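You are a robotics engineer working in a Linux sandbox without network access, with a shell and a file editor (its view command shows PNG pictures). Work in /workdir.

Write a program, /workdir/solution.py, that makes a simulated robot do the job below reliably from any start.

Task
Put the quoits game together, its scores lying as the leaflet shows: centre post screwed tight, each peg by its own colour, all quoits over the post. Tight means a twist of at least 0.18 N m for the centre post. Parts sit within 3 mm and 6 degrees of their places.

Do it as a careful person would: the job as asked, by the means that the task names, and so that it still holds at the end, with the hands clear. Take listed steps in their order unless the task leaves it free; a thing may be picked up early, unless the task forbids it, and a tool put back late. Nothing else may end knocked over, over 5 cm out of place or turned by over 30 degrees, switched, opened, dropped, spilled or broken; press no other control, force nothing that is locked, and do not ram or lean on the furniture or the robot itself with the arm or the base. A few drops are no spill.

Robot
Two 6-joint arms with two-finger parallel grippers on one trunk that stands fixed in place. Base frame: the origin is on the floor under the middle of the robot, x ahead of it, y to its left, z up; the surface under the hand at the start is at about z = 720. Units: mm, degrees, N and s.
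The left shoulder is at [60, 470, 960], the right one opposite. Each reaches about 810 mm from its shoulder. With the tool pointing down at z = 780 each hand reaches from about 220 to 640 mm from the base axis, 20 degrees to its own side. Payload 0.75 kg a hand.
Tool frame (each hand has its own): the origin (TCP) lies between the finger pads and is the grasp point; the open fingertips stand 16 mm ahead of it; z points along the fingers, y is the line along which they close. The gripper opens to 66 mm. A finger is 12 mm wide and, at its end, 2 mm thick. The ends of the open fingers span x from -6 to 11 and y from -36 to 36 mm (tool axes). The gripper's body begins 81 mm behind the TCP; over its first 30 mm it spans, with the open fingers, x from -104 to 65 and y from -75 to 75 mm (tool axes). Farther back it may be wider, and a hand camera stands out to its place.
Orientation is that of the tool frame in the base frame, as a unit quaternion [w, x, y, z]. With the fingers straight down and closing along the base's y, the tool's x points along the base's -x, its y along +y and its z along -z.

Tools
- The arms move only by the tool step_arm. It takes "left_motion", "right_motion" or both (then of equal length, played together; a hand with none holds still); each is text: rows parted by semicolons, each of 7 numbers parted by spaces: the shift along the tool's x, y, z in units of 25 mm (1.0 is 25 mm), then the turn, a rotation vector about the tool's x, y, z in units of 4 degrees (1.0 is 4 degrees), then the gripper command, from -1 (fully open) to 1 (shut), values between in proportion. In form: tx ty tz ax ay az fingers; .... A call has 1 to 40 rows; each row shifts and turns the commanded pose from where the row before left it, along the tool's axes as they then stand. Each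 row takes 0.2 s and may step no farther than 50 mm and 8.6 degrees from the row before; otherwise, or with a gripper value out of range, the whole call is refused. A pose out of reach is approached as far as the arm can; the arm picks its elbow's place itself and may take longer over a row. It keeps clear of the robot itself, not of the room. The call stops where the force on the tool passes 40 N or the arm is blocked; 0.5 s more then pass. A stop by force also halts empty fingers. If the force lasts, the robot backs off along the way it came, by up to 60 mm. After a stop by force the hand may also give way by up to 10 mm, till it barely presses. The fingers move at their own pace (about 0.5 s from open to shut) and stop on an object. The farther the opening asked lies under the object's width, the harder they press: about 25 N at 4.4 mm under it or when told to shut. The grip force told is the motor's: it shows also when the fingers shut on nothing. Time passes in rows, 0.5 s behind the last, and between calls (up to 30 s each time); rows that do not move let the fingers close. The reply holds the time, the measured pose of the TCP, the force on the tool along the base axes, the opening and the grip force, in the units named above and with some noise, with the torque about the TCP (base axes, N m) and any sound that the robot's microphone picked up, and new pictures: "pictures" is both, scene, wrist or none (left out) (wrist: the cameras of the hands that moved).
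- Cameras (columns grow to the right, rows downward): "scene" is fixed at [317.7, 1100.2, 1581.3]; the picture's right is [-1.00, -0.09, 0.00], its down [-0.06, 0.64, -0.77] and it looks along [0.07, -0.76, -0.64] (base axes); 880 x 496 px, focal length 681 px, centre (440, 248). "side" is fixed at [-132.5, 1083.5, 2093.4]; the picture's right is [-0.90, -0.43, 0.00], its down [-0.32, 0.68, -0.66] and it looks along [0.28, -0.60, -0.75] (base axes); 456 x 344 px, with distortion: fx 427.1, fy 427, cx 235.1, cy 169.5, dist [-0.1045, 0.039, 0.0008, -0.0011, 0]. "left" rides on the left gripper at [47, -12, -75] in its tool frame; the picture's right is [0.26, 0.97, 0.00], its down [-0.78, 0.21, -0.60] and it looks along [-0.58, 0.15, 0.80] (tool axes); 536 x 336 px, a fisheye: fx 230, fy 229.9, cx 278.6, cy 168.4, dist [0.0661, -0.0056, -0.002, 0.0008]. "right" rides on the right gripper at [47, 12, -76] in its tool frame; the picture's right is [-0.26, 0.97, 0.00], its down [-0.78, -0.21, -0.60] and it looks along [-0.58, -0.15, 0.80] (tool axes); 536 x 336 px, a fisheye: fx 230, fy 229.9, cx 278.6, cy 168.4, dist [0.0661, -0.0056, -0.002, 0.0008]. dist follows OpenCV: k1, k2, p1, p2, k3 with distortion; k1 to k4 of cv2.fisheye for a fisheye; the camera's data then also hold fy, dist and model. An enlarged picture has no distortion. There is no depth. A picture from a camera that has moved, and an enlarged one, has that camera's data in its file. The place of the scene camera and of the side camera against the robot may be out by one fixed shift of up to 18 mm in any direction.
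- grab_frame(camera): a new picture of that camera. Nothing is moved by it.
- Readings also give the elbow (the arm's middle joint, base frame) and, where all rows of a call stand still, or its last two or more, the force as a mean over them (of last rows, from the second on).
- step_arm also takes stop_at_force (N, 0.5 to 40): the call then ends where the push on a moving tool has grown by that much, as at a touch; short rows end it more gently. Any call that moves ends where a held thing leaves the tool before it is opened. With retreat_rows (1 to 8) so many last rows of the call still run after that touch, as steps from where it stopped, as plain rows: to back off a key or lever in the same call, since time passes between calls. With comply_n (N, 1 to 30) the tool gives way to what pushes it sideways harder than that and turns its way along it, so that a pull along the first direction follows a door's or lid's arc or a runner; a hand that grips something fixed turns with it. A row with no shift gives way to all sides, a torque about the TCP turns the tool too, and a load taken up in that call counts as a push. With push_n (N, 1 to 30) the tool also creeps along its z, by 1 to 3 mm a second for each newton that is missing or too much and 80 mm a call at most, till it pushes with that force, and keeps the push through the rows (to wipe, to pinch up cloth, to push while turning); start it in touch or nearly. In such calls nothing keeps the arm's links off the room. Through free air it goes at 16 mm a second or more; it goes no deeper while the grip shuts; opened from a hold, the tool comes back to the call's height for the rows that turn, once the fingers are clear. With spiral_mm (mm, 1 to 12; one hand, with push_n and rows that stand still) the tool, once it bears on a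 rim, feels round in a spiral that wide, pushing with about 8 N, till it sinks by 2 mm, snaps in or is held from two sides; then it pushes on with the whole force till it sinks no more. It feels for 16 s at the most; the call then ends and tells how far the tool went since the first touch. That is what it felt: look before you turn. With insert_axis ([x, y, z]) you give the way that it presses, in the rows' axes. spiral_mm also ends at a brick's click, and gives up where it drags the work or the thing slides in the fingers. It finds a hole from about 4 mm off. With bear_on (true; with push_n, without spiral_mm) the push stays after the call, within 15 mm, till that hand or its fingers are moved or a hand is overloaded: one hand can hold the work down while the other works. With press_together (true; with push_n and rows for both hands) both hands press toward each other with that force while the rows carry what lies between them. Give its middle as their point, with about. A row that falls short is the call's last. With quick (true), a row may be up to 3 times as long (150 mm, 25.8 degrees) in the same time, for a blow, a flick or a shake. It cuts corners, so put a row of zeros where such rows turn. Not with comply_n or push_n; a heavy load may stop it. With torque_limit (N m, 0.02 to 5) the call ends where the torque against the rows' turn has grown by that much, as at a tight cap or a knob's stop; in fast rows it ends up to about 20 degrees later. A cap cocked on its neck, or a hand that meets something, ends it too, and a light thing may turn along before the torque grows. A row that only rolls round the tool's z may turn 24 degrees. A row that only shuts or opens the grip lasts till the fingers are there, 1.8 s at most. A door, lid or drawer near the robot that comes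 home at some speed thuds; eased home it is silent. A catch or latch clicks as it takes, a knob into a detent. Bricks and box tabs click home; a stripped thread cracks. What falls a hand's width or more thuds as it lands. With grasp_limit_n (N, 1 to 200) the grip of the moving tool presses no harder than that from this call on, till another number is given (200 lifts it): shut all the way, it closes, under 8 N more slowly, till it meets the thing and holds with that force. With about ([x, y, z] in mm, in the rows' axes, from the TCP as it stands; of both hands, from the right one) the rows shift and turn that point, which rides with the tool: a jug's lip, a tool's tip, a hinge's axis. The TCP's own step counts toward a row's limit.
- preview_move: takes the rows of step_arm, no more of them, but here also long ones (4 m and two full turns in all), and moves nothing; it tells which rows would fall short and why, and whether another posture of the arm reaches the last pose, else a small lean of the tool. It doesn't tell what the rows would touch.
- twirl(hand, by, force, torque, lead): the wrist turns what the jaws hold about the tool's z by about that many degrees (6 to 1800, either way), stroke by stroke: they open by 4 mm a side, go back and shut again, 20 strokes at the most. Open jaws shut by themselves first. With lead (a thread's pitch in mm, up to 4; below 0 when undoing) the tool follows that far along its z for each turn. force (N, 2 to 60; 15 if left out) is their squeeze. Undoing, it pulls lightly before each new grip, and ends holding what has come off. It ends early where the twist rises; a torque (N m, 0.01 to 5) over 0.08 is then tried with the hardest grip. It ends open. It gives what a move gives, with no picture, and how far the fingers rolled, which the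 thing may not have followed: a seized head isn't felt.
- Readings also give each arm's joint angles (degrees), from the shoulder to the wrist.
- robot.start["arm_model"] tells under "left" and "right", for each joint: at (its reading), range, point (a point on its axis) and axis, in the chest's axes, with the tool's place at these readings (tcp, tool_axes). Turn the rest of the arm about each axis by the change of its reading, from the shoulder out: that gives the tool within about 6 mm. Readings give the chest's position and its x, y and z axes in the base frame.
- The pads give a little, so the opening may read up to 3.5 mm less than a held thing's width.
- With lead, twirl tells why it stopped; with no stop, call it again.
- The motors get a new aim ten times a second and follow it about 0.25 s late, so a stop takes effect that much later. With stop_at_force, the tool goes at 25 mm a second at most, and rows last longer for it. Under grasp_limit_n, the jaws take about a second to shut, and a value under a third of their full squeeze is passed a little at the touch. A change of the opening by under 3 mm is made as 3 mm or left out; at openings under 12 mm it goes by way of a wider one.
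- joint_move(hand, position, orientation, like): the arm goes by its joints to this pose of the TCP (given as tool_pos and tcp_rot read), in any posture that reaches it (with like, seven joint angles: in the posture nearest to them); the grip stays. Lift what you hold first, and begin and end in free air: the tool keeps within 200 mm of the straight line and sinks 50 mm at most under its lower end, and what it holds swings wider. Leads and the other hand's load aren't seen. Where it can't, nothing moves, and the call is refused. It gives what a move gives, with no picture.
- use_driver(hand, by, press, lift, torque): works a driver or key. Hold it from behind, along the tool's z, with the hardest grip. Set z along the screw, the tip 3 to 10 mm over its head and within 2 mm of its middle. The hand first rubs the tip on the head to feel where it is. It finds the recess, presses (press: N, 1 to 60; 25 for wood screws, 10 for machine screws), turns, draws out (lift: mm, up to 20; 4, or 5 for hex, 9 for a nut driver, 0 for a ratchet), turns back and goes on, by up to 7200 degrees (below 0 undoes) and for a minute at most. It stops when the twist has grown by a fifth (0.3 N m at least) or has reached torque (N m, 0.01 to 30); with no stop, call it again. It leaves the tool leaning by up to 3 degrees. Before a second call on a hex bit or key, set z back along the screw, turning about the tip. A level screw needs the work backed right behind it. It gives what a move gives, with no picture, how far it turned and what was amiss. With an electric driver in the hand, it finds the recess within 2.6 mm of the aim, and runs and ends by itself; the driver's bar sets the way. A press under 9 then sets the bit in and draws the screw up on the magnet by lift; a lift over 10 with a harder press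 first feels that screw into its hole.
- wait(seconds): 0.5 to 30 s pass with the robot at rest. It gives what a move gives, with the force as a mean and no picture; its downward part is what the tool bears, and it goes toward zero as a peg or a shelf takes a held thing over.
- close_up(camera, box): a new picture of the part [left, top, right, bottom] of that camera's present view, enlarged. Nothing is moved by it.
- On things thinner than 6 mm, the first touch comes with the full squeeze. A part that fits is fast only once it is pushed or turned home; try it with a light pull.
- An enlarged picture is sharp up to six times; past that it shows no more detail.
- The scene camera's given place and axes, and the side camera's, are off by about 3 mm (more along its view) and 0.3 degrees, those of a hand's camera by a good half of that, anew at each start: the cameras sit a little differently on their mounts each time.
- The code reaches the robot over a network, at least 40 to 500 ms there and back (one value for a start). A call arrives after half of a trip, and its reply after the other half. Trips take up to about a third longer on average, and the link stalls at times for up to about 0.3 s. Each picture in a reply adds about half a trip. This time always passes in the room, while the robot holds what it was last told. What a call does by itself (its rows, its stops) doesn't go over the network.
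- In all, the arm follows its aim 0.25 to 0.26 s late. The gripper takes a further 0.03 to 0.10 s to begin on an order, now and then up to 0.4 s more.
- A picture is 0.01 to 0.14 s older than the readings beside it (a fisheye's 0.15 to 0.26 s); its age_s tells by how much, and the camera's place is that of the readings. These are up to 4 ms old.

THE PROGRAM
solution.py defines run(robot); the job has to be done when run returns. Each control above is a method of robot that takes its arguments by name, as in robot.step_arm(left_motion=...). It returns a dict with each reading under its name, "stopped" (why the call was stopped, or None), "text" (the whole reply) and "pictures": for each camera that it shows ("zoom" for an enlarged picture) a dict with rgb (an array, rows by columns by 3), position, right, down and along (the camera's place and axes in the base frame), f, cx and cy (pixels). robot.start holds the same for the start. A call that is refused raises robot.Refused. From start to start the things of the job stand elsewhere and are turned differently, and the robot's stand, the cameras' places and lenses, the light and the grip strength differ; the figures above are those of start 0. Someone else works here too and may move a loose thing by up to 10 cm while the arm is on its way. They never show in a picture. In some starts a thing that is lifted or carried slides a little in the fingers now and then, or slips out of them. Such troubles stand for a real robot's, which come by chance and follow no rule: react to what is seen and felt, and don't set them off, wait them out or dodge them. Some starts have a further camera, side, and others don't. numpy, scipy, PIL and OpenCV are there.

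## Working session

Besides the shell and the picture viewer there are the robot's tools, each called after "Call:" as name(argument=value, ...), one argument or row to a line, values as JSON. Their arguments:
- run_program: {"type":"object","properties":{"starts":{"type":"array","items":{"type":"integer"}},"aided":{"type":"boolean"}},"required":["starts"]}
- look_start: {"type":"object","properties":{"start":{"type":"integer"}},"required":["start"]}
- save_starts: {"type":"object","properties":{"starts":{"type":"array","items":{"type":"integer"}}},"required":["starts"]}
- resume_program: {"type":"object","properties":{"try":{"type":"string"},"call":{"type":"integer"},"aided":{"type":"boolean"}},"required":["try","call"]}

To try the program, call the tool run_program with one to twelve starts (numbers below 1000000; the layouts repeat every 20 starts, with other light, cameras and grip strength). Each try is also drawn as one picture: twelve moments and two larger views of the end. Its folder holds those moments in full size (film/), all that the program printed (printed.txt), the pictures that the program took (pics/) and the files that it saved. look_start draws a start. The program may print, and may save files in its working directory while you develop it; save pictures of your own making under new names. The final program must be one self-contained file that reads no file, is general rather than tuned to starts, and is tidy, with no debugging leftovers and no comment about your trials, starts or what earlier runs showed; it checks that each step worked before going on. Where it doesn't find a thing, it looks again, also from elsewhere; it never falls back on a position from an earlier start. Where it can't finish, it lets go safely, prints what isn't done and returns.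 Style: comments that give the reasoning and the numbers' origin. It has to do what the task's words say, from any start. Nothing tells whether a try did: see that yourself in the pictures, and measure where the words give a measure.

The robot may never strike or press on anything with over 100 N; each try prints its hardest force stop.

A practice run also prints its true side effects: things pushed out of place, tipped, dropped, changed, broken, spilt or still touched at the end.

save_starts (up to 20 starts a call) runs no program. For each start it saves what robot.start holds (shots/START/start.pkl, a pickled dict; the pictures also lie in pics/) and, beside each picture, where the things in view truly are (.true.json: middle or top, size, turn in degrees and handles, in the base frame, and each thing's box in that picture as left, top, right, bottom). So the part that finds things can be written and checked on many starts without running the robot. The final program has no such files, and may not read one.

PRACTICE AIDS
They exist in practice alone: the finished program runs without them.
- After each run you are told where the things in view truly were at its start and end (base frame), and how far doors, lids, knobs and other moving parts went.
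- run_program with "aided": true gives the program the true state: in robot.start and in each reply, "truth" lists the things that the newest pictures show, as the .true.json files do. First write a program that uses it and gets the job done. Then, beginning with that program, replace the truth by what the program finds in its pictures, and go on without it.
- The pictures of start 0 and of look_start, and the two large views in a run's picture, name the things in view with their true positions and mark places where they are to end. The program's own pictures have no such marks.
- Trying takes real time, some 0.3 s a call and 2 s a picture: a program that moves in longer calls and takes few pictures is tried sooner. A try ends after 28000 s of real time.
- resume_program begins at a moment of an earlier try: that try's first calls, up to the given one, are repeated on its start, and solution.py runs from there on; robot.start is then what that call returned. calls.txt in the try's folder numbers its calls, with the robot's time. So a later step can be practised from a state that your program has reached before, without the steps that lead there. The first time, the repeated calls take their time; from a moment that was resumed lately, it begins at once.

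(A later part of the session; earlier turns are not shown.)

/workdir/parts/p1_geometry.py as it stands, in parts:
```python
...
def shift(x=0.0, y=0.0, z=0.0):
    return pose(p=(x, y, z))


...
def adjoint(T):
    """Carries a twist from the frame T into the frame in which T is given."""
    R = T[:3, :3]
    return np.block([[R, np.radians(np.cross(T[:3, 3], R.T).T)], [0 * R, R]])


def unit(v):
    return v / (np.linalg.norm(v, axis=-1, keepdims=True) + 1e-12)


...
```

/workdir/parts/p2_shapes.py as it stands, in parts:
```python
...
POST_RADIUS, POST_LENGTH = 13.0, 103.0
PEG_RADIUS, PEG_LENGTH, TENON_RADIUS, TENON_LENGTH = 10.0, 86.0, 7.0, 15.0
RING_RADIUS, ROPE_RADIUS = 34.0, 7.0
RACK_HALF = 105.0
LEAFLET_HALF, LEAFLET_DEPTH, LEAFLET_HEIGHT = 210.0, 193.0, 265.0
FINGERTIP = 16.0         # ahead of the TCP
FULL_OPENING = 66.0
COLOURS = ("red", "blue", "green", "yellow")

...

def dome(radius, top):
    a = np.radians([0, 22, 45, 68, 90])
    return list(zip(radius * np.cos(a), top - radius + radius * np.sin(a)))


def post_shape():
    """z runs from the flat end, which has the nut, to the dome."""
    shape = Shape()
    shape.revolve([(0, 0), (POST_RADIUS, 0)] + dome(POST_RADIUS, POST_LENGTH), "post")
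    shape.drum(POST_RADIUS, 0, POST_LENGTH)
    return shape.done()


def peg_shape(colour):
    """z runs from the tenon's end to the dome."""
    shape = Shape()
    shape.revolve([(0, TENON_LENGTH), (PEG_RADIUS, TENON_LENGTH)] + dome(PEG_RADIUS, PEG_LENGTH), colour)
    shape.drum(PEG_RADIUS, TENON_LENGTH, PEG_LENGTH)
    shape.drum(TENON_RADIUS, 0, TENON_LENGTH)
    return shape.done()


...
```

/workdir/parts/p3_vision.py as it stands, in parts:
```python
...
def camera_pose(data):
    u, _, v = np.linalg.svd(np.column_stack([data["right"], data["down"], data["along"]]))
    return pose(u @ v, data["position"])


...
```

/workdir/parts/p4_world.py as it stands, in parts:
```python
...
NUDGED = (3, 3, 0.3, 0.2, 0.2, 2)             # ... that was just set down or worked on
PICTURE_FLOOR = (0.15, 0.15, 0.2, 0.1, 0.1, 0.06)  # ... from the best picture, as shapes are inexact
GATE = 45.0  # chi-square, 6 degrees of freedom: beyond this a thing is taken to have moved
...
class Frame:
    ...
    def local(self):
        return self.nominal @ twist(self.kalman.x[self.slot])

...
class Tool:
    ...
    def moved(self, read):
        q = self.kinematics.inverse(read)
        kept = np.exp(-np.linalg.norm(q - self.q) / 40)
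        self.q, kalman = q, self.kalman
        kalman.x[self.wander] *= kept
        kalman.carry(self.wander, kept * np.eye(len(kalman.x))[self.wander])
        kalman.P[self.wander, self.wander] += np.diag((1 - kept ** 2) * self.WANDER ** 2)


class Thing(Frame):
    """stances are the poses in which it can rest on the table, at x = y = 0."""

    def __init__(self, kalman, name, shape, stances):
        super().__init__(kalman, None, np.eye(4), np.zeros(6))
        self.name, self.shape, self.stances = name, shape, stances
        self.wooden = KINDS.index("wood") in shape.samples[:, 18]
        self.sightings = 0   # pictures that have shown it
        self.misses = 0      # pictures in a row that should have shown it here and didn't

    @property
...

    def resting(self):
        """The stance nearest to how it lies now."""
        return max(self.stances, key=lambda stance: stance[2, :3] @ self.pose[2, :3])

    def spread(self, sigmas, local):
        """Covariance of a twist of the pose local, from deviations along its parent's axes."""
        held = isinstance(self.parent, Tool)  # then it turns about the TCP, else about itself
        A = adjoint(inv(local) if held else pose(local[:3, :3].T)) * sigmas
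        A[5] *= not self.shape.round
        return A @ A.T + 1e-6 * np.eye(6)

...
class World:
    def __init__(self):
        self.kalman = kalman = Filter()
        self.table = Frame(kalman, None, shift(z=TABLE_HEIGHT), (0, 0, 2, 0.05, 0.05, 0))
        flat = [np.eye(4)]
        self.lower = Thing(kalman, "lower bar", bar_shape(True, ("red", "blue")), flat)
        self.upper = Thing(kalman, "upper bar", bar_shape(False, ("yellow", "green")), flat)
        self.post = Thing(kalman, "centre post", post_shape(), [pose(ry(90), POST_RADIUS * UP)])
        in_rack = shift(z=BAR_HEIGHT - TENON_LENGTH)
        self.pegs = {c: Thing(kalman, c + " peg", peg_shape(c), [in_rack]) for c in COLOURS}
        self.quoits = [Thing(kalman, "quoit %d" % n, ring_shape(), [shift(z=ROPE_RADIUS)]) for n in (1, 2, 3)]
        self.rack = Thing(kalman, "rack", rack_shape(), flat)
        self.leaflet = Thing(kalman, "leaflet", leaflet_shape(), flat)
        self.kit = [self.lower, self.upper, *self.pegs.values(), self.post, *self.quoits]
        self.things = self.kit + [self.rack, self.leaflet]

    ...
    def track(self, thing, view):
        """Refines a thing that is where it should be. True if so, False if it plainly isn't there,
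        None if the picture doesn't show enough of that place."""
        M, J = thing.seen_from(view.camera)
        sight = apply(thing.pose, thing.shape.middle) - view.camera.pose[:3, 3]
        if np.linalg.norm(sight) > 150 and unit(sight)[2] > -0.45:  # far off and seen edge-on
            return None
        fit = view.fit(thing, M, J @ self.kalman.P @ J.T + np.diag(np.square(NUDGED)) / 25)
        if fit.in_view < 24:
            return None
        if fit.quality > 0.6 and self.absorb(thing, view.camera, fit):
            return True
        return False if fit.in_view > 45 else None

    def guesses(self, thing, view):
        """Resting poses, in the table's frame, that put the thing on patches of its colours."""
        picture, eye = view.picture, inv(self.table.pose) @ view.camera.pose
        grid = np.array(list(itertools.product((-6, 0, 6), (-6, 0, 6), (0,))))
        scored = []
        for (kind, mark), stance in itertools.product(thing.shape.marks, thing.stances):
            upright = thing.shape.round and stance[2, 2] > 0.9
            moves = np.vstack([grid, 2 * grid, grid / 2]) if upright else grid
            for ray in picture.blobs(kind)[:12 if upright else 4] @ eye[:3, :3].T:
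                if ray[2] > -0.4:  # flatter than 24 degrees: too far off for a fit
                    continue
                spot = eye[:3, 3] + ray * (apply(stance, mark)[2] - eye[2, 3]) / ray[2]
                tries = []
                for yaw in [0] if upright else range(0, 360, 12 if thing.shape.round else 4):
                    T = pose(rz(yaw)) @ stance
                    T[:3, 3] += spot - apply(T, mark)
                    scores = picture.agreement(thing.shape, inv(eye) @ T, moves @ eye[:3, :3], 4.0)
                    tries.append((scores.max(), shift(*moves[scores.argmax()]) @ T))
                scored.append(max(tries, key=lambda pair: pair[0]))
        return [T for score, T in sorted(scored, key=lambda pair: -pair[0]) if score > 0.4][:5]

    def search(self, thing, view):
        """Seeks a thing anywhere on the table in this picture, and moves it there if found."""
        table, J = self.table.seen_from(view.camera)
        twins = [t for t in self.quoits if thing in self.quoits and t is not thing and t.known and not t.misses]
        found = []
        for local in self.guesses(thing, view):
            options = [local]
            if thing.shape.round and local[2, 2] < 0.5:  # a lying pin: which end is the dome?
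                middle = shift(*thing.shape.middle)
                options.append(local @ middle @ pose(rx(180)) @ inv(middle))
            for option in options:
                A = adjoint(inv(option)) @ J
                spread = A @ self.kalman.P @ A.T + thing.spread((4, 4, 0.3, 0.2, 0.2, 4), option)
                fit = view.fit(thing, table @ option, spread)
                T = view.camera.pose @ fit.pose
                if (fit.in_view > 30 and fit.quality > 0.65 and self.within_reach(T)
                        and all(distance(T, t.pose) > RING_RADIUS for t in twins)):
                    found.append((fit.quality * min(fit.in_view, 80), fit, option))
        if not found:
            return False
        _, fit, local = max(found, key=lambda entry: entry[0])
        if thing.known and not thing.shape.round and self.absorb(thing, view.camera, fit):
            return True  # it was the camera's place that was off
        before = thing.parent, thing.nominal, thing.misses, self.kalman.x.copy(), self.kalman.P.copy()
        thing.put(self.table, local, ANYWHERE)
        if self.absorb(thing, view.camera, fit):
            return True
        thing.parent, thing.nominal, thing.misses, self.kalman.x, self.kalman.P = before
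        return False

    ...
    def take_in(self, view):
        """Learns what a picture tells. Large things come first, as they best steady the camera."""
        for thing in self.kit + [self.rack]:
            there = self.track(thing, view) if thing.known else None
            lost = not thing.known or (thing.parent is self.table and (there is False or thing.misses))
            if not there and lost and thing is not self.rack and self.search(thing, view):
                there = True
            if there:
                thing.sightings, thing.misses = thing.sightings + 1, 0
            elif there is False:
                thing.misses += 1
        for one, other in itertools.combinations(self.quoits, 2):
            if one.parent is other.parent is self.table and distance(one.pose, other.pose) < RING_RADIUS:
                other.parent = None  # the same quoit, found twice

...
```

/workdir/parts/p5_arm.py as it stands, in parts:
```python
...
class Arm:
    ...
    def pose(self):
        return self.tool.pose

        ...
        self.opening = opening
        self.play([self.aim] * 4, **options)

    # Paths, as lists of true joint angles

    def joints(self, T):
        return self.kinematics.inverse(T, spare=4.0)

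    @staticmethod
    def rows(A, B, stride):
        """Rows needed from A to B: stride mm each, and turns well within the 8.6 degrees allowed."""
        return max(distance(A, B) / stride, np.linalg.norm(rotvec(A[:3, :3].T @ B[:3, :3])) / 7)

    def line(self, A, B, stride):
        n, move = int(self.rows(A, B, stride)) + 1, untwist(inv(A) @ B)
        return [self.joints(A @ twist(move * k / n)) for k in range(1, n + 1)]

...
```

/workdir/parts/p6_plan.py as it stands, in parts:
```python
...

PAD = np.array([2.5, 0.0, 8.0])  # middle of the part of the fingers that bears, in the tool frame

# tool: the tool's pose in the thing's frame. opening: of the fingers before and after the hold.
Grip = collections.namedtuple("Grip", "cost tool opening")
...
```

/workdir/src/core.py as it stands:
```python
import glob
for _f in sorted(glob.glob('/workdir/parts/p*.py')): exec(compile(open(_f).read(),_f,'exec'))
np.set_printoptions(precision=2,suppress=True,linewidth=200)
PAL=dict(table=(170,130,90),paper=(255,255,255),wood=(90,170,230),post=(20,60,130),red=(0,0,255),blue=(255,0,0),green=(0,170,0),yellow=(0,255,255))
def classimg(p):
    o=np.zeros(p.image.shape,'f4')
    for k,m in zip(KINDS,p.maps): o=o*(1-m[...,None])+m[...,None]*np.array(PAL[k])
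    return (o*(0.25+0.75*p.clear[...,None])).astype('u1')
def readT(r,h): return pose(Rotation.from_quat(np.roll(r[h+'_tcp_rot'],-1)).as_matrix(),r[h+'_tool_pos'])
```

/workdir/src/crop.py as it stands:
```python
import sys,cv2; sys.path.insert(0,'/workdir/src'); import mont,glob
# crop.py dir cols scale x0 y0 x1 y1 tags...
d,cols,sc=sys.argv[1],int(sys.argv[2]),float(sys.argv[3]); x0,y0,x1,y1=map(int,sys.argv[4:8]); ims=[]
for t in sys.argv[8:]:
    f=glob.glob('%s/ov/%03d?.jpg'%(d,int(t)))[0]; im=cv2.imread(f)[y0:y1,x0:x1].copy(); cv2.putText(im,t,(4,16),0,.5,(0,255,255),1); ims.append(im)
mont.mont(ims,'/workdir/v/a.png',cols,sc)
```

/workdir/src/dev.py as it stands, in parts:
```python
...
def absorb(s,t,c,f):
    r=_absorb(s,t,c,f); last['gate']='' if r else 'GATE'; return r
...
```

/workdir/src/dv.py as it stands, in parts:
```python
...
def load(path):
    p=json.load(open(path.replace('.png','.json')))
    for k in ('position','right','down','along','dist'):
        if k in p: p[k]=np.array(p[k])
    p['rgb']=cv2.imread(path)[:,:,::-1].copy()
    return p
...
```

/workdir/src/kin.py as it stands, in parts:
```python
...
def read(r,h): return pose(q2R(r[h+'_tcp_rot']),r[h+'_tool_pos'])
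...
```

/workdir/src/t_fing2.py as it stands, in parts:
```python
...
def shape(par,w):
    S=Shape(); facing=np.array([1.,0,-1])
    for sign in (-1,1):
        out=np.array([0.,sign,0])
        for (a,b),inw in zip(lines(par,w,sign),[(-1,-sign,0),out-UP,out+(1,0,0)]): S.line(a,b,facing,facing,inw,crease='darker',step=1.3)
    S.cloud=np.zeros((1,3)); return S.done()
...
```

View /workdir/v/a.png

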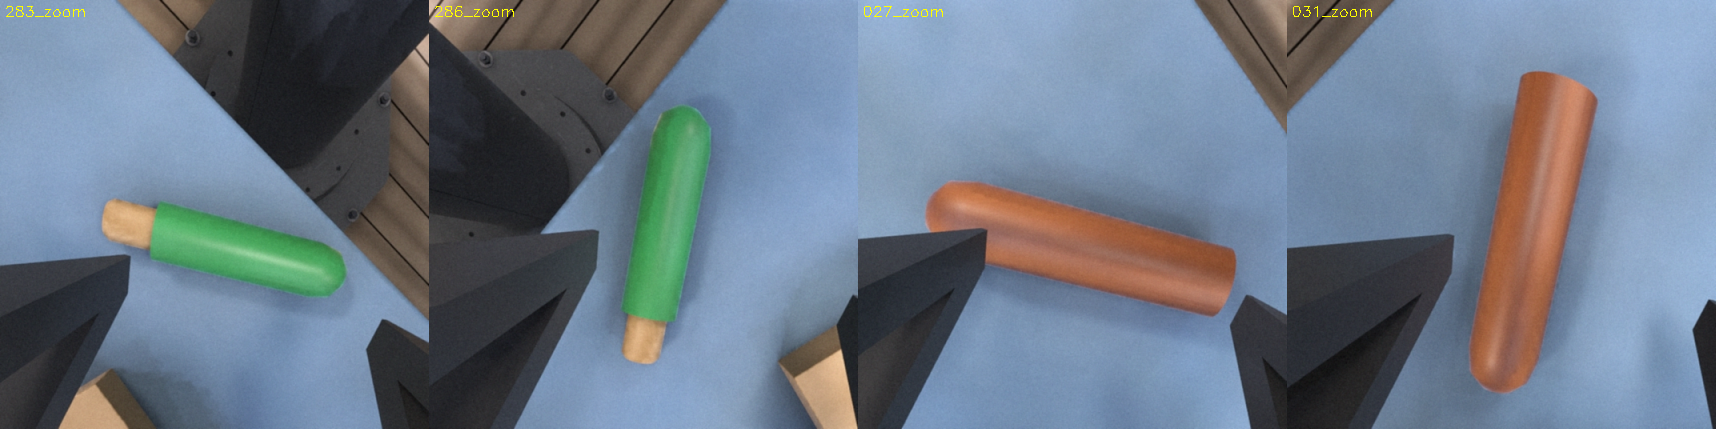

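```bash
cd /workdir && cat > src/t_prof.py <<'E'
import sys; sys.path.insert(0,'/workdir/src')
from core import *
import json,glob
from scipy.optimize import least_squares
def contour(fpng,fn):
    js=json.load(open(fpng[:-4]+'.json')); im=cv2.GaussianBlur(cv2.imread(fpng)[...,::-1].astype('f4'),(0,0),0.8); C=camera_pose(js); S=4
    m=cv2.resize(fn(im).astype('f4'),None,fx=S,fy=S,interpolation=cv2.INTER_CUBIC)>0
    cs=cv2.findContours(m.astype('u1'),cv2.RETR_EXTERNAL,cv2.CHAIN_APPROX_NONE)[0]
    c=min([k for k in cs if len(k)>1500],key=lambda k:np.linalg.norm(k[:,0].mean(0)-268*S))[::6,0]; px=(c+0.5)/S
    return C[:3,3],unit(np.column_stack([(px-(js['cx'],js['cy']))/js['f'],np.ones(len(px))]))@C[:3,:3].T
def sd(P,poly):
    a=np.array(poly[:-1],float); d=np.diff(poly,axis=0); n=unit(d[:,::-1]*(1,-1))
    return (((P[...,None,:]-a)*n).sum(-1)).max(-1)
def resid(view,p,parts,L):
    eye,rays=view; ax=rz(p[3])@ry(p[4])@np.array([1.,0,0]); o=p[:3]-ax*L/2
    w=np.cross(np.cross(rays,ax),ax); t0=((o-eye)*w).sum(1)/(rays*w).sum(1)
    X=eye+rays[:,None]*(t0[:,None]+np.linspace(-16,16,129))[...,None]-o; z=X@ax; P=np.stack([np.linalg.norm(X-z[...,None]*ax,axis=-1),z],-1)
    return np.min([sd(P,q).min(1) for q in parts],axis=0)
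def go(views,starts,parts,k0,L):
    n=len(views); best=[]
    for v,s in zip(views,starts):
        rs=[least_squares(lambda p:resid(v,p,parts(k0),L),np.array([*s[:3],s[3]+f,0.]),loss='soft_l1') for f in (0,180)]
        best.append(min(rs,key=lambda r:r.cost).x)
    f=lambda x:np.concatenate([resid(v,x[5*i:5*i+5],parts(x[5*n:]),L)-x[-1] for i,v in enumerate(views)])
    r=least_squares(f,np.concatenate(best+[k0,[0]]),loss='cauchy',f_scale=0.1)
    print(r.x[:5*n].reshape(n,5),'\nknots',r.x[5*n:],'med',np.median(abs(r.fun)),np.percentile(abs(r.fun),[80,90,97]))
V=[contour(f,lambda im:np.maximum(im[...,1],im[...,0])-im[...,2]-5) for f in sorted(glob.glob('runs/019_start0/pics/*zoom.png'))+['runs/018_start0/pics/283_zoom.png']]
go(V,[(274,73,730,118)]*3,lambda k:[[(0,0),(k[0],0),(k[1],k[2]),(k[1],30),(0,30)],[(0,k[3]),(10,k[3]),(10,k[4]),(k[5],k[6]),(k[7],k[8]),(0,86)]],np.array([5.5,7,2,17,76,7.5,83,3,85.7]),86)
V=[contour(f,lambda im:im[...,0]-im[...,2]-15) for f in sorted(glob.glob('runs/020_start0/pics/*zoom.png'))]
go(V,[(321,407,733,124)]*2,lambda k:[[(0,0),(13,0),(13,k[0]),(k[1],k[2]),(k[3],k[4]),(0,103)]],np.array([91,10,99,4,102.6]),103)
E
python3 src/t_prof.py
```

```text
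[[275.94  72.94 725.02 121.92  -1.45]
 [278.76  63.29 724.58 121.37   1.81]
 [277.5   62.42 727.23 121.44   2.76]] 
knots [ 5.53  7.14  2.3  16.7  74.27  8.41 81.11  3.73 84.99 -0.28] med 0.02907014174206185 [0.06 0.08 0.11]
[[327.74 414.92 726.38 306.19   2.21]
 [335.41 401.5  728.27 305.18  -1.47]] 
knots [ 89.14  10.76  98.58   5.09 103.48  -0.33] med 0.033249465882774776 [0.07 0.12 6.61]
```

```bash
cd /workdir && cat > src/ed.py <<'E'
class F:
    def __init__(s,p): s.p='/workdir/parts/'+p+'.py'; s.s=open(s.p).read()
    def rep(s,a,b):
        assert s.s.count(a)==1,(s.s.count(a),a); s.s=s.s.replace(a,b); return s
    def cut(s,a,b,new):
        assert s.s.count(a)==1,(s.s.count(a),a); i=s.s.index(a); j=s.s.index(b,i) if b else len(s.s); s.s=s.s[:i]+new+s.s[j:]; return s
    def __enter__(s): return s
    def __exit__(s,e,*a):
        if e is None: open(s.p,'w').write(s.s)
E
python3 - <<'E'
import sys; sys.path.insert(0,'src')
from ed import F
with F('p2_shapes') as f:
    f.rep("TENON_LENGTH = 10.0, 86.0, 7.0, 15.0","TENON_LENGTH = 10.0, 86.0, 7.1, 17.0")
    f.rep("RACK_HALF = 105.0","RACK_HALF, RACK_FLOOR = 105.0, 9.0  # the rack's holes end that far over the table")
    f.cut("def dome(","def post_shape","")
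    f.rep('''[(0, 0), (POST_RADIUS, 0)] + dome(POST_RADIUS, POST_LENGTH), "post")''','''[(0, 0), (POST_RADIUS, 0), (POST_RADIUS, 89.3), (10.6, 98.3), (5, POST_LENGTH), (0, POST_LENGTH)], "post")''')
    f.rep('''[(0, TENON_LENGTH), (PEG_RADIUS, TENON_LENGTH)] + dome(PEG_RADIUS, PEG_LENGTH), colour)''','''[(0, TENON_LENGTH), (PEG_RADIUS, TENON_LENGTH), (PEG_RADIUS, 74.5), (8.3, 81.2), (3.7, 85.2),
                   (0, PEG_LENGTH)], colour)''')
with F('p4_world') as f:
    f.rep('''PICTURE_FLOOR =''','''IN_HAND = (1.5, 0.4, 1.5, 1.0, 3.0, 1.0)      # ... in the fingers, which fix y and the turns about x and z
PICTURE_FLOOR =''')
    f.rep('''        kalman.P[self.wander, self.wander] += np.diag((1 - kept ** 2) * self.WANDER ** 2)
''','''        kalman.P[self.wander, self.wander] += np.diag((1 - kept ** 2) * self.WANDER ** 2)

    def strained(self):
        """Pressing takes up the play in the gears, which the readings don't show."""
        self.kalman.P[self.wander, self.wander] += np.diag(4 * self.WANDER ** 2)
''')
    f.rep('''        self.sightings = 0   # pictures that have shown it
        self.misses = 0      # pictures in a row that should have shown it here and didn't
''','''        self.seen = None     # the last view that showed it
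        self.misses = 0      # pictures in a row that should have shown it here and didn't
''')
    f.rep('''    def resting(self):''','''    def rivals(self):
        """Other poses that may be the true one where the expected one fits poorly: slid and
        swung between the fingertips, or for a lying pin the other way round."""
        if isinstance(self.parent, Tool):
            pivot = shift(*PAD)
            return [pivot @ pose(ry(swing), (x, 0, z)) @ inv(pivot) @ self.local for swing in range(-24, 25, 6)
                    for x, z in ((0, 0), (0, 6), (0, -6), (0, 12), (6, 0), (-6, 0))]
        return [self.reversed(self.local)] if self.shape.round and abs(self.pose[2, 2]) < 0.5 else []

    def reversed(self, local):
        middle = shift(*self.shape.marks[0][1])
        return local @ middle @ pose(rx(180)) @ inv(middle)

    def resting(self):''')
    f.rep("in_rack = shift(z=BAR_HEIGHT - TENON_LENGTH)","in_rack = shift(z=RACK_FLOOR)")
    f.cut("        fit = view.fit(thing, M, J @ self.kalman.P @ J.T + np.diag","    def guesses",'''        spread = J @ self.kalman.P @ J.T + np.diag(np.square(NUDGED)) / 25
        fit = view.fit(thing, M, spread)
        if fit.in_view < 24:
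            return None
        if fit.quality < 0.92:
            fits = [view.fit(thing, M @ inv(thing.local) @ rival, spread + thing.spread(IN_HAND, rival))
                    for rival in thing.rivals()]
            best = max([fit] + [other for other in fits if other.in_view > 0.6 * fit.in_view], key=lambda f: f.quality)
            if best.quality > max(0.8, fit.quality + 0.06):
                held = isinstance(thing.parent, Tool)
                sigmas = 2 * np.array(IN_HAND) if held else ANYWHERE
                return self.relocate(thing, thing.parent, thing.local @ inv(M) @ best.pose, sigmas, view, best)
        if fit.quality > 0.6 and self.absorb(thing, view.camera, fit):
            return True
        return False if fit.in_view > 45 else None

    def relocate(self, thing, parent, local, sigmas, view, fit):
        """Forgets where the thing was and takes it to be where it was fitted, if that can be."""
        before = thing.parent, thing.nominal, thing.misses, self.kalman.x.copy(), self.kalman.P.copy()
        thing.put(parent, local, sigmas)
        if self.absorb(thing, view.camera, fit):
            return True
        thing.parent, thing.nominal, thing.misses, self.kalman.x, self.kalman.P = before
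        return False

''')
    f.cut("            options = [local]\n","                A = adjoint(inv(option))",'''            lying = thing.shape.round and local[2, 2] < 0.5  # then either end may be the dome
            for option in [local] + [thing.reversed(local)] * bool(lying):
''')
    f.cut("        before = thing.parent, thing.nominal, thing.misses, self.kalman.x.copy(), self.kalman.P.copy()\n        thing.put(self.table","    @staticmethod",'''        return self.relocate(thing, self.table, local, ANYWHERE, view, fit)

''')
    f.rep("thing.sightings, thing.misses = thing.sightings + 1, 0","thing.seen, thing.misses = view, 0")
with F('p6_plan') as f:
    f.rep('''PAD = np.array([2.5, 0.0, 8.0])  # middle of the part of the fingers that bears, in the tool frame

''','')
with F('p2_shapes') as f:
    f.rep('''FULL_OPENING = 66.0
''','''PAD = np.array([2.5, 0.0, 8.0])  # middle of the part of the fingers that bears, in the tool frame
FULL_OPENING = 66.0
''')
E
python3 src/crop.py runs/011_start0 4 0.6 100 0 750 504 $(sed -n '/^RING/,/^TAKE/p' runs/011_start0/dbg.txt | grep "  look" | awk '{print substr($2,1,3)}' | xargs); sed -n '/^RING/,/^TAKE/p' runs/011_start0/dbg.txt | cut -c1-170
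```

```text
RING
  look 305l low:99/0.67 red:64/0.23! blu:39/0.95 cen:34/0.76 q1:76/0.88
  look 307l low:143/0.74 red:72/0.17! blu:78/0.97 q1:69/0.88
  err [-4.53 -1.46 -9.74] [ 0.62  1.25 -0.41]
  look 309l low:146/0.72 red:73/0.14! blu:79/0.96 q1:63/0.95
  err [0.08 1.58 0.67] [ 0.11 -0.    0.36]
  look 311l low:147/0.72 red:77/0.14! blu:77/1.00 q1:61/0.95
  err [ 0.75 -0.55  0.8 ] [-0.08 -0.12 -0.2 ]
down 50 None [1.4, -1.4, 2.7] 43.2
  look 313l low:174/0.76 red:78/0.23! blu:83/1.00 cen:51/0.98
   at [ 1.06 -0.55 50.16 -0.11  0.23  0.17]
down 0 None [-0.2, -0.4, 2.9] 43.2
  look 315l low:190/0.80 blu:42/1.00 cen:49/0.94
   at [ 1.35 -0.7   0.67 -0.08  0.21  0.53]
  look 318l low:189/0.71 red:76/0.18! blu:84/0.99 gre:27/0.00? cen:76/0.89
seated [ 0.  0. 31.  0.  0.  0.]
TAKE quoit 2 right 0.0 [   1.78    1.77   10.11   68.86 -166.25    0.02] [ 35.69  24.37 131.34  -0.    24.29  -9.31]
```

View /workdir/v/a.png

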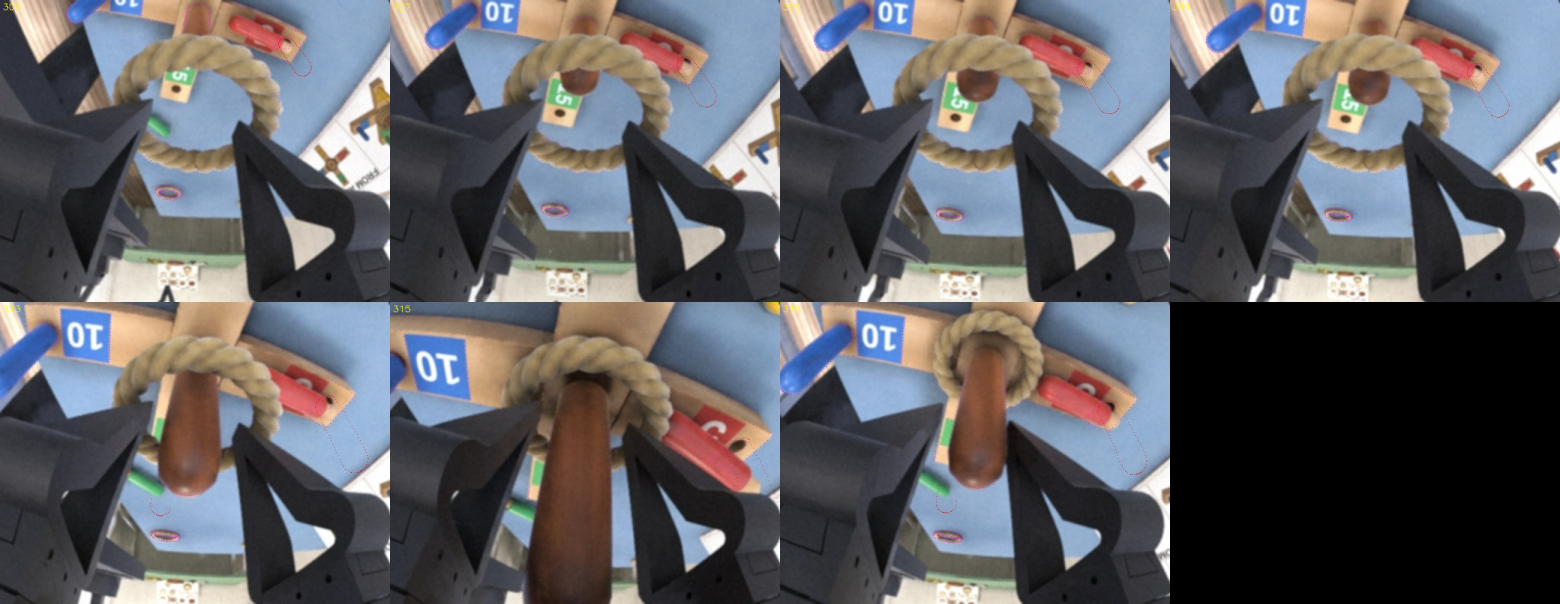

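```bash
cd /workdir; wc -l parts/* src/*.py; cat parts/p1* parts/p2*
```

```text
   151 parts/p1_geometry.py
   228 parts/p2_shapes.py
   202 parts/p3_vision.py
   359 parts/p4_world.py
   229 parts/p5_arm.py
   178 parts/p6_plan.py
   251 parts/p7_job.py
    16 src/cam.py
     9 src/core.py
     6 src/crop.py
    99 src/dev.py
    14 src/dv.py
     9 src/ed.py
    42 src/exp_tilt.py
    29 src/kin.py
    22 src/mkck.py
    13 src/mont.py
    37 src/mot.py
     7 src/replay.py
    13 src/sol_dev.py
    13 src/t_cls.py
    16 src/t_fing.py
    68 src/t_fing2.py
    30 src/t_prof.py
    40 src/t_stiff.py
    36 src/t_world.py
    78 src/vis0.py
  2195 total
import collections
import functools
import itertools

import cv2
import numpy as np
from scipy.spatial import ConvexHull
from scipy.spatial.transform import Rotation

# ---------------------------------------------------------------------------------------------
# Poses and arm kinematics. Poses are 4 x 4 matrices, lengths are mm and angles degrees.
# ---------------------------------------------------------------------------------------------

UP = np.array([0.0, 0.0, 1.0])


def rot(vector):
    return cv2.Rodrigues(np.radians(np.asarray(vector, float)))[0]


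def rotvec(R):
    """Rotation vector of R. The short formula loses its axis near a half turn."""
    v = np.array([R[2, 1] - R[1, 2], R[0, 2] - R[2, 0], R[1, 0] - R[0, 1]]) / 2
    sine, cosine = np.linalg.norm(v), (np.trace(R) - 1) / 2
    if cosine < -0.9:
        return Rotation.from_matrix(R).as_rotvec(degrees=True)
    return np.degrees(v * (np.arctan2(sine, cosine) / sine if sine > 1e-9 else 1.0))


def rx(angle):
    return rot((angle, 0, 0))


def ry(angle):
    return rot((0, angle, 0))


def rz(angle):
    return rot((0, 0, angle))


def pose(R=np.eye(3), p=(0, 0, 0)):
    T = np.eye(4)
    T[:3, :3], T[:3, 3] = R, p
    return T


def shift(x=0.0, y=0.0, z=0.0):
    return pose(p=(x, y, z))


def inv(T):
    return pose(T[:3, :3].T, -T[:3, :3].T @ T[:3, 3])


def apply(T, points):
    return np.asarray(points) @ T[:3, :3].T + T[:3, 3]


def twist(six):
    return pose(rot(six[3:]), six[:3])


def untwist(T):
    return np.concatenate([T[:3, 3], rotvec(T[:3, :3])])


def adjoint(T):
    """Carries a twist from the frame T into the frame in which T is given."""
    R = T[:3, :3]
    return np.block([[R, np.radians(np.cross(T[:3, 3], R.T).T)], [0 * R, R]])


def unit(v):
    return v / (np.linalg.norm(v, axis=-1, keepdims=True) + 1e-12)


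def distance(A, B):
    return np.linalg.norm(A[:3, 3] - B[:3, 3])


def heading(v):
    return np.degrees(np.arctan2(v[1], v[0]))


def wrap(angle):
    return (angle + 180) % 360 - 180


def angle_between(a, b):
    return np.degrees(np.arccos(np.clip(unit(a) @ unit(b), -1, 1)))


def turn_onto(a, b):
    """The least rotation that takes direction a to direction b."""
    return rot(unit(np.cross(a, b)) * angle_between(a, b))


def looking_down(yaw, lean=0.0, cant=0.0):
    """Tool axes with the fingers down and the hand camera looking toward yaw. The fingers lean
    toward yaw by lean, and sideways (about the tool's x) by cant."""
    return rz(yaw) @ ry(-lean) @ np.diag([-1.0, 1.0, -1.0]) @ rx(cant)


class Kinematics:
    """Closed form for one arm: waist, shoulder, elbow and a spherical wrist, elbow up."""

    TOOL_IN_LINK = np.array([[0, 0, 1], [0, 1, 0], [-1, 0, 0.0]])

    def __init__(self, model, chest):
        points, at = np.array(model["point"]), model["at"]
        upper = points[3] - points[1]
        self.shoulder = points[1] + chest
        self.side = np.sign(model["axis"][0][2])  # the left arm's waist and rolls count backward
        self.upper = np.linalg.norm(upper)
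        self.fore = np.linalg.norm(points[5] - points[3])
        self.hand = np.linalg.norm(model["tcp"] - points[5])
        forward = rz(self.side * at[0])[:, 0]
        self.crank = np.degrees(np.arctan2(upper @ forward, upper[2])) - at[1]
        self.low, self.high = np.delete(model["range"], 2, axis=0).T  # the third joint is a dummy
        self.stretch = self.upper + self.fore

    def forward(self, q):
        waist = rz(self.side * q[0])
        fore = waist @ ry(q[1] + q[2] - 90)
        hand = fore @ rx(self.side * q[3]) @ ry(q[4]) @ rx(self.side * q[5])
        p = (self.shoulder + waist @ ry(q[1] + self.crank)[:, 2] * self.upper
             + fore[:, 0] * self.fore + hand[:, 0] * self.hand)
        return pose(hand @ self.TOOL_IN_LINK, p)

    def wrist(self, T):
        """The wrist's centre, from the shoulder."""
        return T[:3, 3] - self.hand * T[:3, 2] - self.shoulder

    def inverse(self, T, spare=0.1):
        """Joint angles for T. A wrist beyond the arm's stretch less spare is drawn in to that."""
        w = self.wrist(T)
        d = min(np.linalg.norm(w), self.stretch - spare)
        a, b = self.upper, self.fore
        azimuth = heading(w)
        rise = np.degrees(np.arctan2(np.hypot(w[0], w[1]), w[2])
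                          - np.arccos(np.clip((a * a + d * d - b * b) / (2 * a * d), -1, 1)))
        bend = np.degrees(np.arccos(np.clip((d * d - a * a - b * b) / (2 * a * b), -1, 1)))
        M = (rz(azimuth) @ ry(rise + bend - 90)).T @ T[:3, :3] @ self.TOOL_IN_LINK.T
        roll, pitch, spin = np.degrees([np.arctan2(M[1, 0], -M[2, 0]),
                                        np.arccos(np.clip(M[0, 0], -1, 1)),
                                        np.arctan2(M[0, 1], M[0, 2])])
        return np.array([self.side * azimuth, rise - self.crank, bend + self.crank,
                         self.side * roll, pitch, self.side * spin])


# ---------------------------------------------------------------------------------------------
# Shapes of the kit and of the gripper, measured in enlarged pictures.
# ---------------------------------------------------------------------------------------------

BAR_HALF, BAR_WIDTH, BAR_HEIGHT = 140.0, 44.0, 24.0
NOTCH_HALF = 22.6        # the half-lap joint leaves 0.6 mm a side
STUD_TOP = 38.0          # over the table; the stud is an M8 bolt
STUD_PITCH = 1.25
HOLE_AT, HOLE_RADIUS = 118.0, 7.5
LABEL_FROM, LABEL_TO = 66.0, 106.0
POST_RADIUS, POST_LENGTH = 13.0, 103.0
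PEG_RADIUS, PEG_LENGTH, TENON_RADIUS, TENON_LENGTH = 10.0, 86.0, 7.1, 17.0
RING_RADIUS, ROPE_RADIUS = 34.0, 7.0
RACK_HALF, RACK_FLOOR = 105.0, 9.0  # the rack's holes end that far over the table
LEAFLET_HALF, LEAFLET_DEPTH, LEAFLET_HEIGHT = 210.0, 193.0, 265.0
FINGERTIP = 16.0         # ahead of the TCP
PAD = np.array([2.5, 0.0, 8.0])  # middle of the part of the fingers that bears, in the tool frame
FULL_OPENING = 66.0
COLOURS = ("red", "blue", "green", "yellow")

# What lies on the inner side of an edge: a colour, or a step in brightness.
KINDS = ("table", "paper", "wood", "post") + COLOURS + ("lighter", "darker")
NO_EDGE = -1


class Shape:
    """Edge samples to match with pictures, and convex solids for hiding and for clearance.

    A sample lies between two faces. It is an outline where just one of them faces the camera,
    and a crease or a printed mark where both do; each case has its own kind or none."""

    def __init__(self):
        self.rows, self.solids, self.cloud = [], [], np.zeros((0, 3))
        self.marks = []      # (colour, point) for patches by which the thing is first found
        self.round = False   # the same at any turn about its z
        self.roughness = 0.3  # mm by which its real outline may stray from the model's

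    def add(self, points, along, normal1, normal2, inward, outline=None, crease=None, twin=(0, 0, 0)):
        """twin leads to a parallel edge that blurs into this one when the two are seen close."""
        kinds = [KINDS.index(k) if k else NO_EDGE for k in (outline, crease)]
        columns = (points, along, normal1, normal2, inward, twin, kinds)
        self.rows.append(np.hstack([np.broadcast_to(c, (len(points), np.shape(c)[-1])) for c in columns]))

    def line(self, a, b, *faces, step=4.0, **kinds):
        a, b = np.array(a, float), np.array(b, float)
        length = np.linalg.norm(b - a)
        s = np.linspace(1.5, length - 1.5, max(2, int(length / step)))  # corners are rounded by blur
        self.add(a + s[:, None] * unit(b - a), unit(b - a), *faces, **kinds)

    def hole(self, x, radius):
        a = np.linspace(0, 2 * np.pi, int(2.6 * radius), endpoint=False)
        out = np.column_stack([np.cos(a), np.sin(a), 0 * a])
        self.add(out * radius + (x, 0, BAR_HEIGHT), np.cross(UP, out), UP, UP, -out, crease="darker")

    def revolve(self, profile, kind, sides=48):
        """A surface of revolution about z; profile is (r, z) points with the solid on their left."""
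        profile, half, self.round = np.array(profile, float), np.pi / sides, True
        self.marks.append((kind, UP * (profile[:, 1].min() + profile[:, 1].max()) / 2))

        def ring(r, z, turn=0.0):
            a = np.arange(sides) * 2 * half + turn
            return np.column_stack([r * np.cos(a), r * np.sin(a), np.full(sides, z)])

        steps = np.diff(profile, axis=0)
        normals = unit(steps[:, ::-1] * (1, -1))
        for i, (step, normal) in enumerate(zip(steps, normals)):
            count = max(1, round(np.linalg.norm(step) / 3))
            for s in (np.arange(count) + 0.5) / count:
                self.add(ring(*profile[i] + s * step), unit(ring(*step)), ring(*normal, -half),
                         ring(*normal, half), -ring(*normal), outline=kind)
            if i:
                self.add(ring(*profile[i], half), np.cross(UP, ring(1, 0, half)), ring(*normals[i - 1], half),
                         ring(*normal, half), -unit(ring(*normals[i - 1] + normal, half)), outline=kind)

    def solid(self, corners, spacing=12.0):
        """Adds the convex hull of the corners, and points on its faces at about that spacing."""
        corners = np.array(corners, float)
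        hull = ConvexHull(corners)
        self.solids.append(np.unique(hull.equations.round(6), axis=0))
        points = []
        for a, b, c in corners[hull.simplices]:
            n = int(max(np.linalg.norm(d) for d in (a - b, b - c, c - a)) * 2 / spacing) + 1
            i, j = np.array([(i, j) for i in range(n + 1) for j in range(n + 1 - i)]).T / n
            points.append(a + i[:, None] * (b - a) + j[:, None] * (c - a))
        points = np.vstack(points)
        points = points[np.unique(np.floor(points / spacing), axis=0, return_index=True)[1]]
        self.cloud = np.vstack([self.cloud, corners, points])

    def box(self, xs, ys, zs, **options):
        self.solid(list(itertools.product(xs, ys, zs)), **options)

    def drum(self, radius, z0, z1):
        a = np.arange(12) * np.pi / 6
        r = radius * 1.02  # a twelve-sided prism that straddles the circle
        self.solid([(r * np.cos(t), r * np.sin(t), z) for t in a for z in (z0, z1)])

    def done(self):
        self.samples = np.vstack(self.rows) if self.rows else np.zeros((0, 20))
        self.middle = (self.cloud.min(0) + self.cloud.max(0)) / 2
        self.size = np.linalg.norm(self.cloud - self.middle, axis=1).max()
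        return self

    def edges(self, eye):
        """The edges seen from eye: points, tangents, inward directions, twins and kinds."""
        s = self.samples
        view = eye - s[:, :3]
        front1, front2 = (s[:, 6:9] * view).sum(1) > 0, (s[:, 9:12] * view).sum(1) > 0
        steep = (s[:, 6:9] * unit(view)).sum(1) > 0.3  # seen flatter, marks run into each other
        kinds = np.select([front1 != front2, front2 & steep], [s[:, 18], s[:, 19]], NO_EDGE).astype(int)
        keep = kinds != NO_EDGE
        s, view = s[keep], view[keep]
        across = unit(np.cross(s[:, 3:6], view))
        across *= np.where((across * s[:, 12:15]).sum(1) < 0, -1, 1)[:, None]
        return s[:, :3], s[:, 3:6], across, s[:, 15:18] * front2[keep, None], kinds[keep]


def plank(shape, half, top_spans, foot_spans):
    """Outline of a wooden plank lying on z = 0, its long edges only within the given spans."""
    y, z = BAR_WIDTH / 2, BAR_HEIGHT
    for sign in (-1, 1):
        side, end = np.array([0.0, sign, 0]), np.array([sign, 0.0, 0])
        tops = [((a, sign * y), (b, sign * y), side) for a, b in top_spans]
        feet = [((a, sign * y), (b, sign * y), side) for a, b in foot_spans]
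        tip = [((sign * half, -y), (sign * half, y), end)]
        for a, b, face in tops + tip:
            shape.line((*a, z), (*b, z), UP, face, -face, outline="wood", crease="lighter", twin=-z * UP)
        for a, b, face in feet + tip:
            shape.line((*a, 0), (*b, 0), -UP, face, UP, outline="wood", twin=z * UP)


def bar_shape(lower, colours):
    """A cross bar along x, with colours[0] on its -x arm. The lower one is notched from above."""
    shape, y, z = Shape(), BAR_WIDTH / 2, BAR_HEIGHT
    inner = [(-LABEL_FROM, -NOTCH_HALF), (NOTCH_HALF, LABEL_FROM)] if lower else [(-LABEL_FROM, LABEL_FROM)]
    arms = [(-BAR_HALF, -NOTCH_HALF), (NOTCH_HALF, BAR_HALF)]
    # Beside a label only 2 mm of wood show, too little for a clean edge.
    plank(shape, BAR_HALF, inner + [(-BAR_HALF, -LABEL_TO), (LABEL_TO, BAR_HALF)], arms)
    for sign, colour, arm in zip((-1, 1), colours, arms):
        out = np.array([sign, 0.0, 0])
        shape.hole(sign * HOLE_AT, HOLE_RADIUS)
        for x, inward in ((LABEL_FROM, out), (LABEL_TO, -out)):
            shape.line((sign * x, 2 - y, z), (sign * x, y - 2, z), UP, UP, inward, crease=colour, step=2.5)
        shape.box(arm, (-y, y), (0, z))
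        shape.marks.append((colour, out * (LABEL_FROM + LABEL_TO) / 2 + z * UP))
    if lower:
        shape.box((-NOTCH_HALF, NOTCH_HALF), (-y, y), (0, z / 2))
        shape.drum(4, z / 2, STUD_TOP)
    else:
        shape.box((-NOTCH_HALF, NOTCH_HALF), (-y, y), (z / 2, z))
        shape.hole(0, 4.8)
    return shape.done()


def rack_shape():
    shape, span = Shape(), [(-RACK_HALF, RACK_HALF)]
    plank(shape, RACK_HALF, span, span)
    shape.box(span[0], (-BAR_WIDTH / 2, BAR_WIDTH / 2), (0, BAR_HEIGHT))
    return shape.done()


def post_shape():
    """z runs from the flat end, which has the nut, to the dome."""
    shape = Shape()
    shape.revolve([(0, 0), (POST_RADIUS, 0), (POST_RADIUS, 89.3), (10.6, 98.3), (5, POST_LENGTH), (0, POST_LENGTH)], "post")
    shape.drum(POST_RADIUS, 0, POST_LENGTH)
    return shape.done()


def peg_shape(colour):
    """z runs from the tenon's end to the dome."""
    shape = Shape()
    shape.revolve([(0, TENON_LENGTH), (PEG_RADIUS, TENON_LENGTH), (PEG_RADIUS, 74.5), (8.3, 81.2), (3.7, 85.2),
                   (0, PEG_LENGTH)], colour)
    shape.drum(PEG_RADIUS, TENON_LENGTH, PEG_LENGTH)
    shape.drum(TENON_RADIUS, 0, TENON_LENGTH)
    return shape.done()


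def ring_shape():
    """A quoit about z, centred. The twisted strands show a mean outline 0.6 mm within their crests."""
    shape, a, r = Shape(), np.radians(np.arange(0, 391, 30)), ROPE_RADIUS - 0.6
    shape.revolve(list(zip(RING_RADIUS + r * np.cos(a), r * np.sin(a))), "wood")
    shape.drum(RING_RADIUS + ROPE_RADIUS, -ROPE_RADIUS, ROPE_RADIUS)
    shape.marks.append(("table", 0 * UP))
    shape.roughness = 1.0
    return shape.done()


def leaflet_shape():
    """The origin is the middle of the sheet's lower edge; the sheet leans back along +x."""
    shape, top = Shape(), np.array([LEAFLET_DEPTH, 0, LEAFLET_HEIGHT])
    face, side = unit(np.cross(top, (0, 1, 0))), np.array([0.0, LEAFLET_HALF, 0])
    shape.line(-side, side, face, face, top, crease="paper", step=8)
    for end in (-side, side):
        shape.line(end, end + 0.5 * top, face, face, -end, crease="paper", step=8)
    shape.solid([end + p for end in (-side, side) for p in (0 * top, top, top * (1, 0, 0))], spacing=60)
    return shape.done()


# A finger is a wedge. At its tip and then per mm back from it: its -x side, its +x side, and its
# inner and outer faces (counted outward from half the opening).
FINGER_AT_TIP = np.array([-1.8, 7.8, 0.0, 2.8])
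FINGER_SLOPES = np.array([-0.35, 0.21, 0.10, 0.41])


@functools.lru_cache(maxsize=None)
def gripper_shape(opening):
    """The gripper in its tool frame. Only the finger ends have edges: they locate the camera."""
    shape = Shape()
    for sign in (-1, 1):
        def corners(back):
            x0, x1, inner, outer = FINGER_AT_TIP + back * FINGER_SLOPES
            return np.array([(x, sign * (opening / 2 + y), FINGERTIP - back) for x in (x0, x1) for y in (inner, outer)])

        tip, mid, out = corners(0), corners(30), np.array([0.0, sign, 0])
        facing = np.array([1.0, 0, -1])  # toward the camera
        shape.line(tip[3], corners(22)[3], facing, facing, (-1, -sign, 0), crease="darker", step=1.5)
        shape.line(tip[0], tip[2], facing, facing, out - UP, crease="darker", step=1.2)
        shape.line(tip[0], mid[0], facing, facing, out + (1, 0, 0), crease="darker", step=1.5)
        shape.solid(np.vstack([tip, corners(62)]), spacing=8)
        shape.box((-24, 22), sign * (opening / 2 + np.array([6, 46])), (-81, -46))  # its root
    shape.box((-38, 34), (-76, 76), (-115, -81), spacing=14)     # rails
    shape.box((30, 65), (-24, 24), (-90, -63), spacing=14)       # hand camera, on either side
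    shape.box((-115, -38), (-24, 24), (-147, -95), spacing=20)   # bracket opposite the camera
    shape.box((-36, 36), (-36, 36), (-235, -115), spacing=24)    # wrist
    return shape.done()
```

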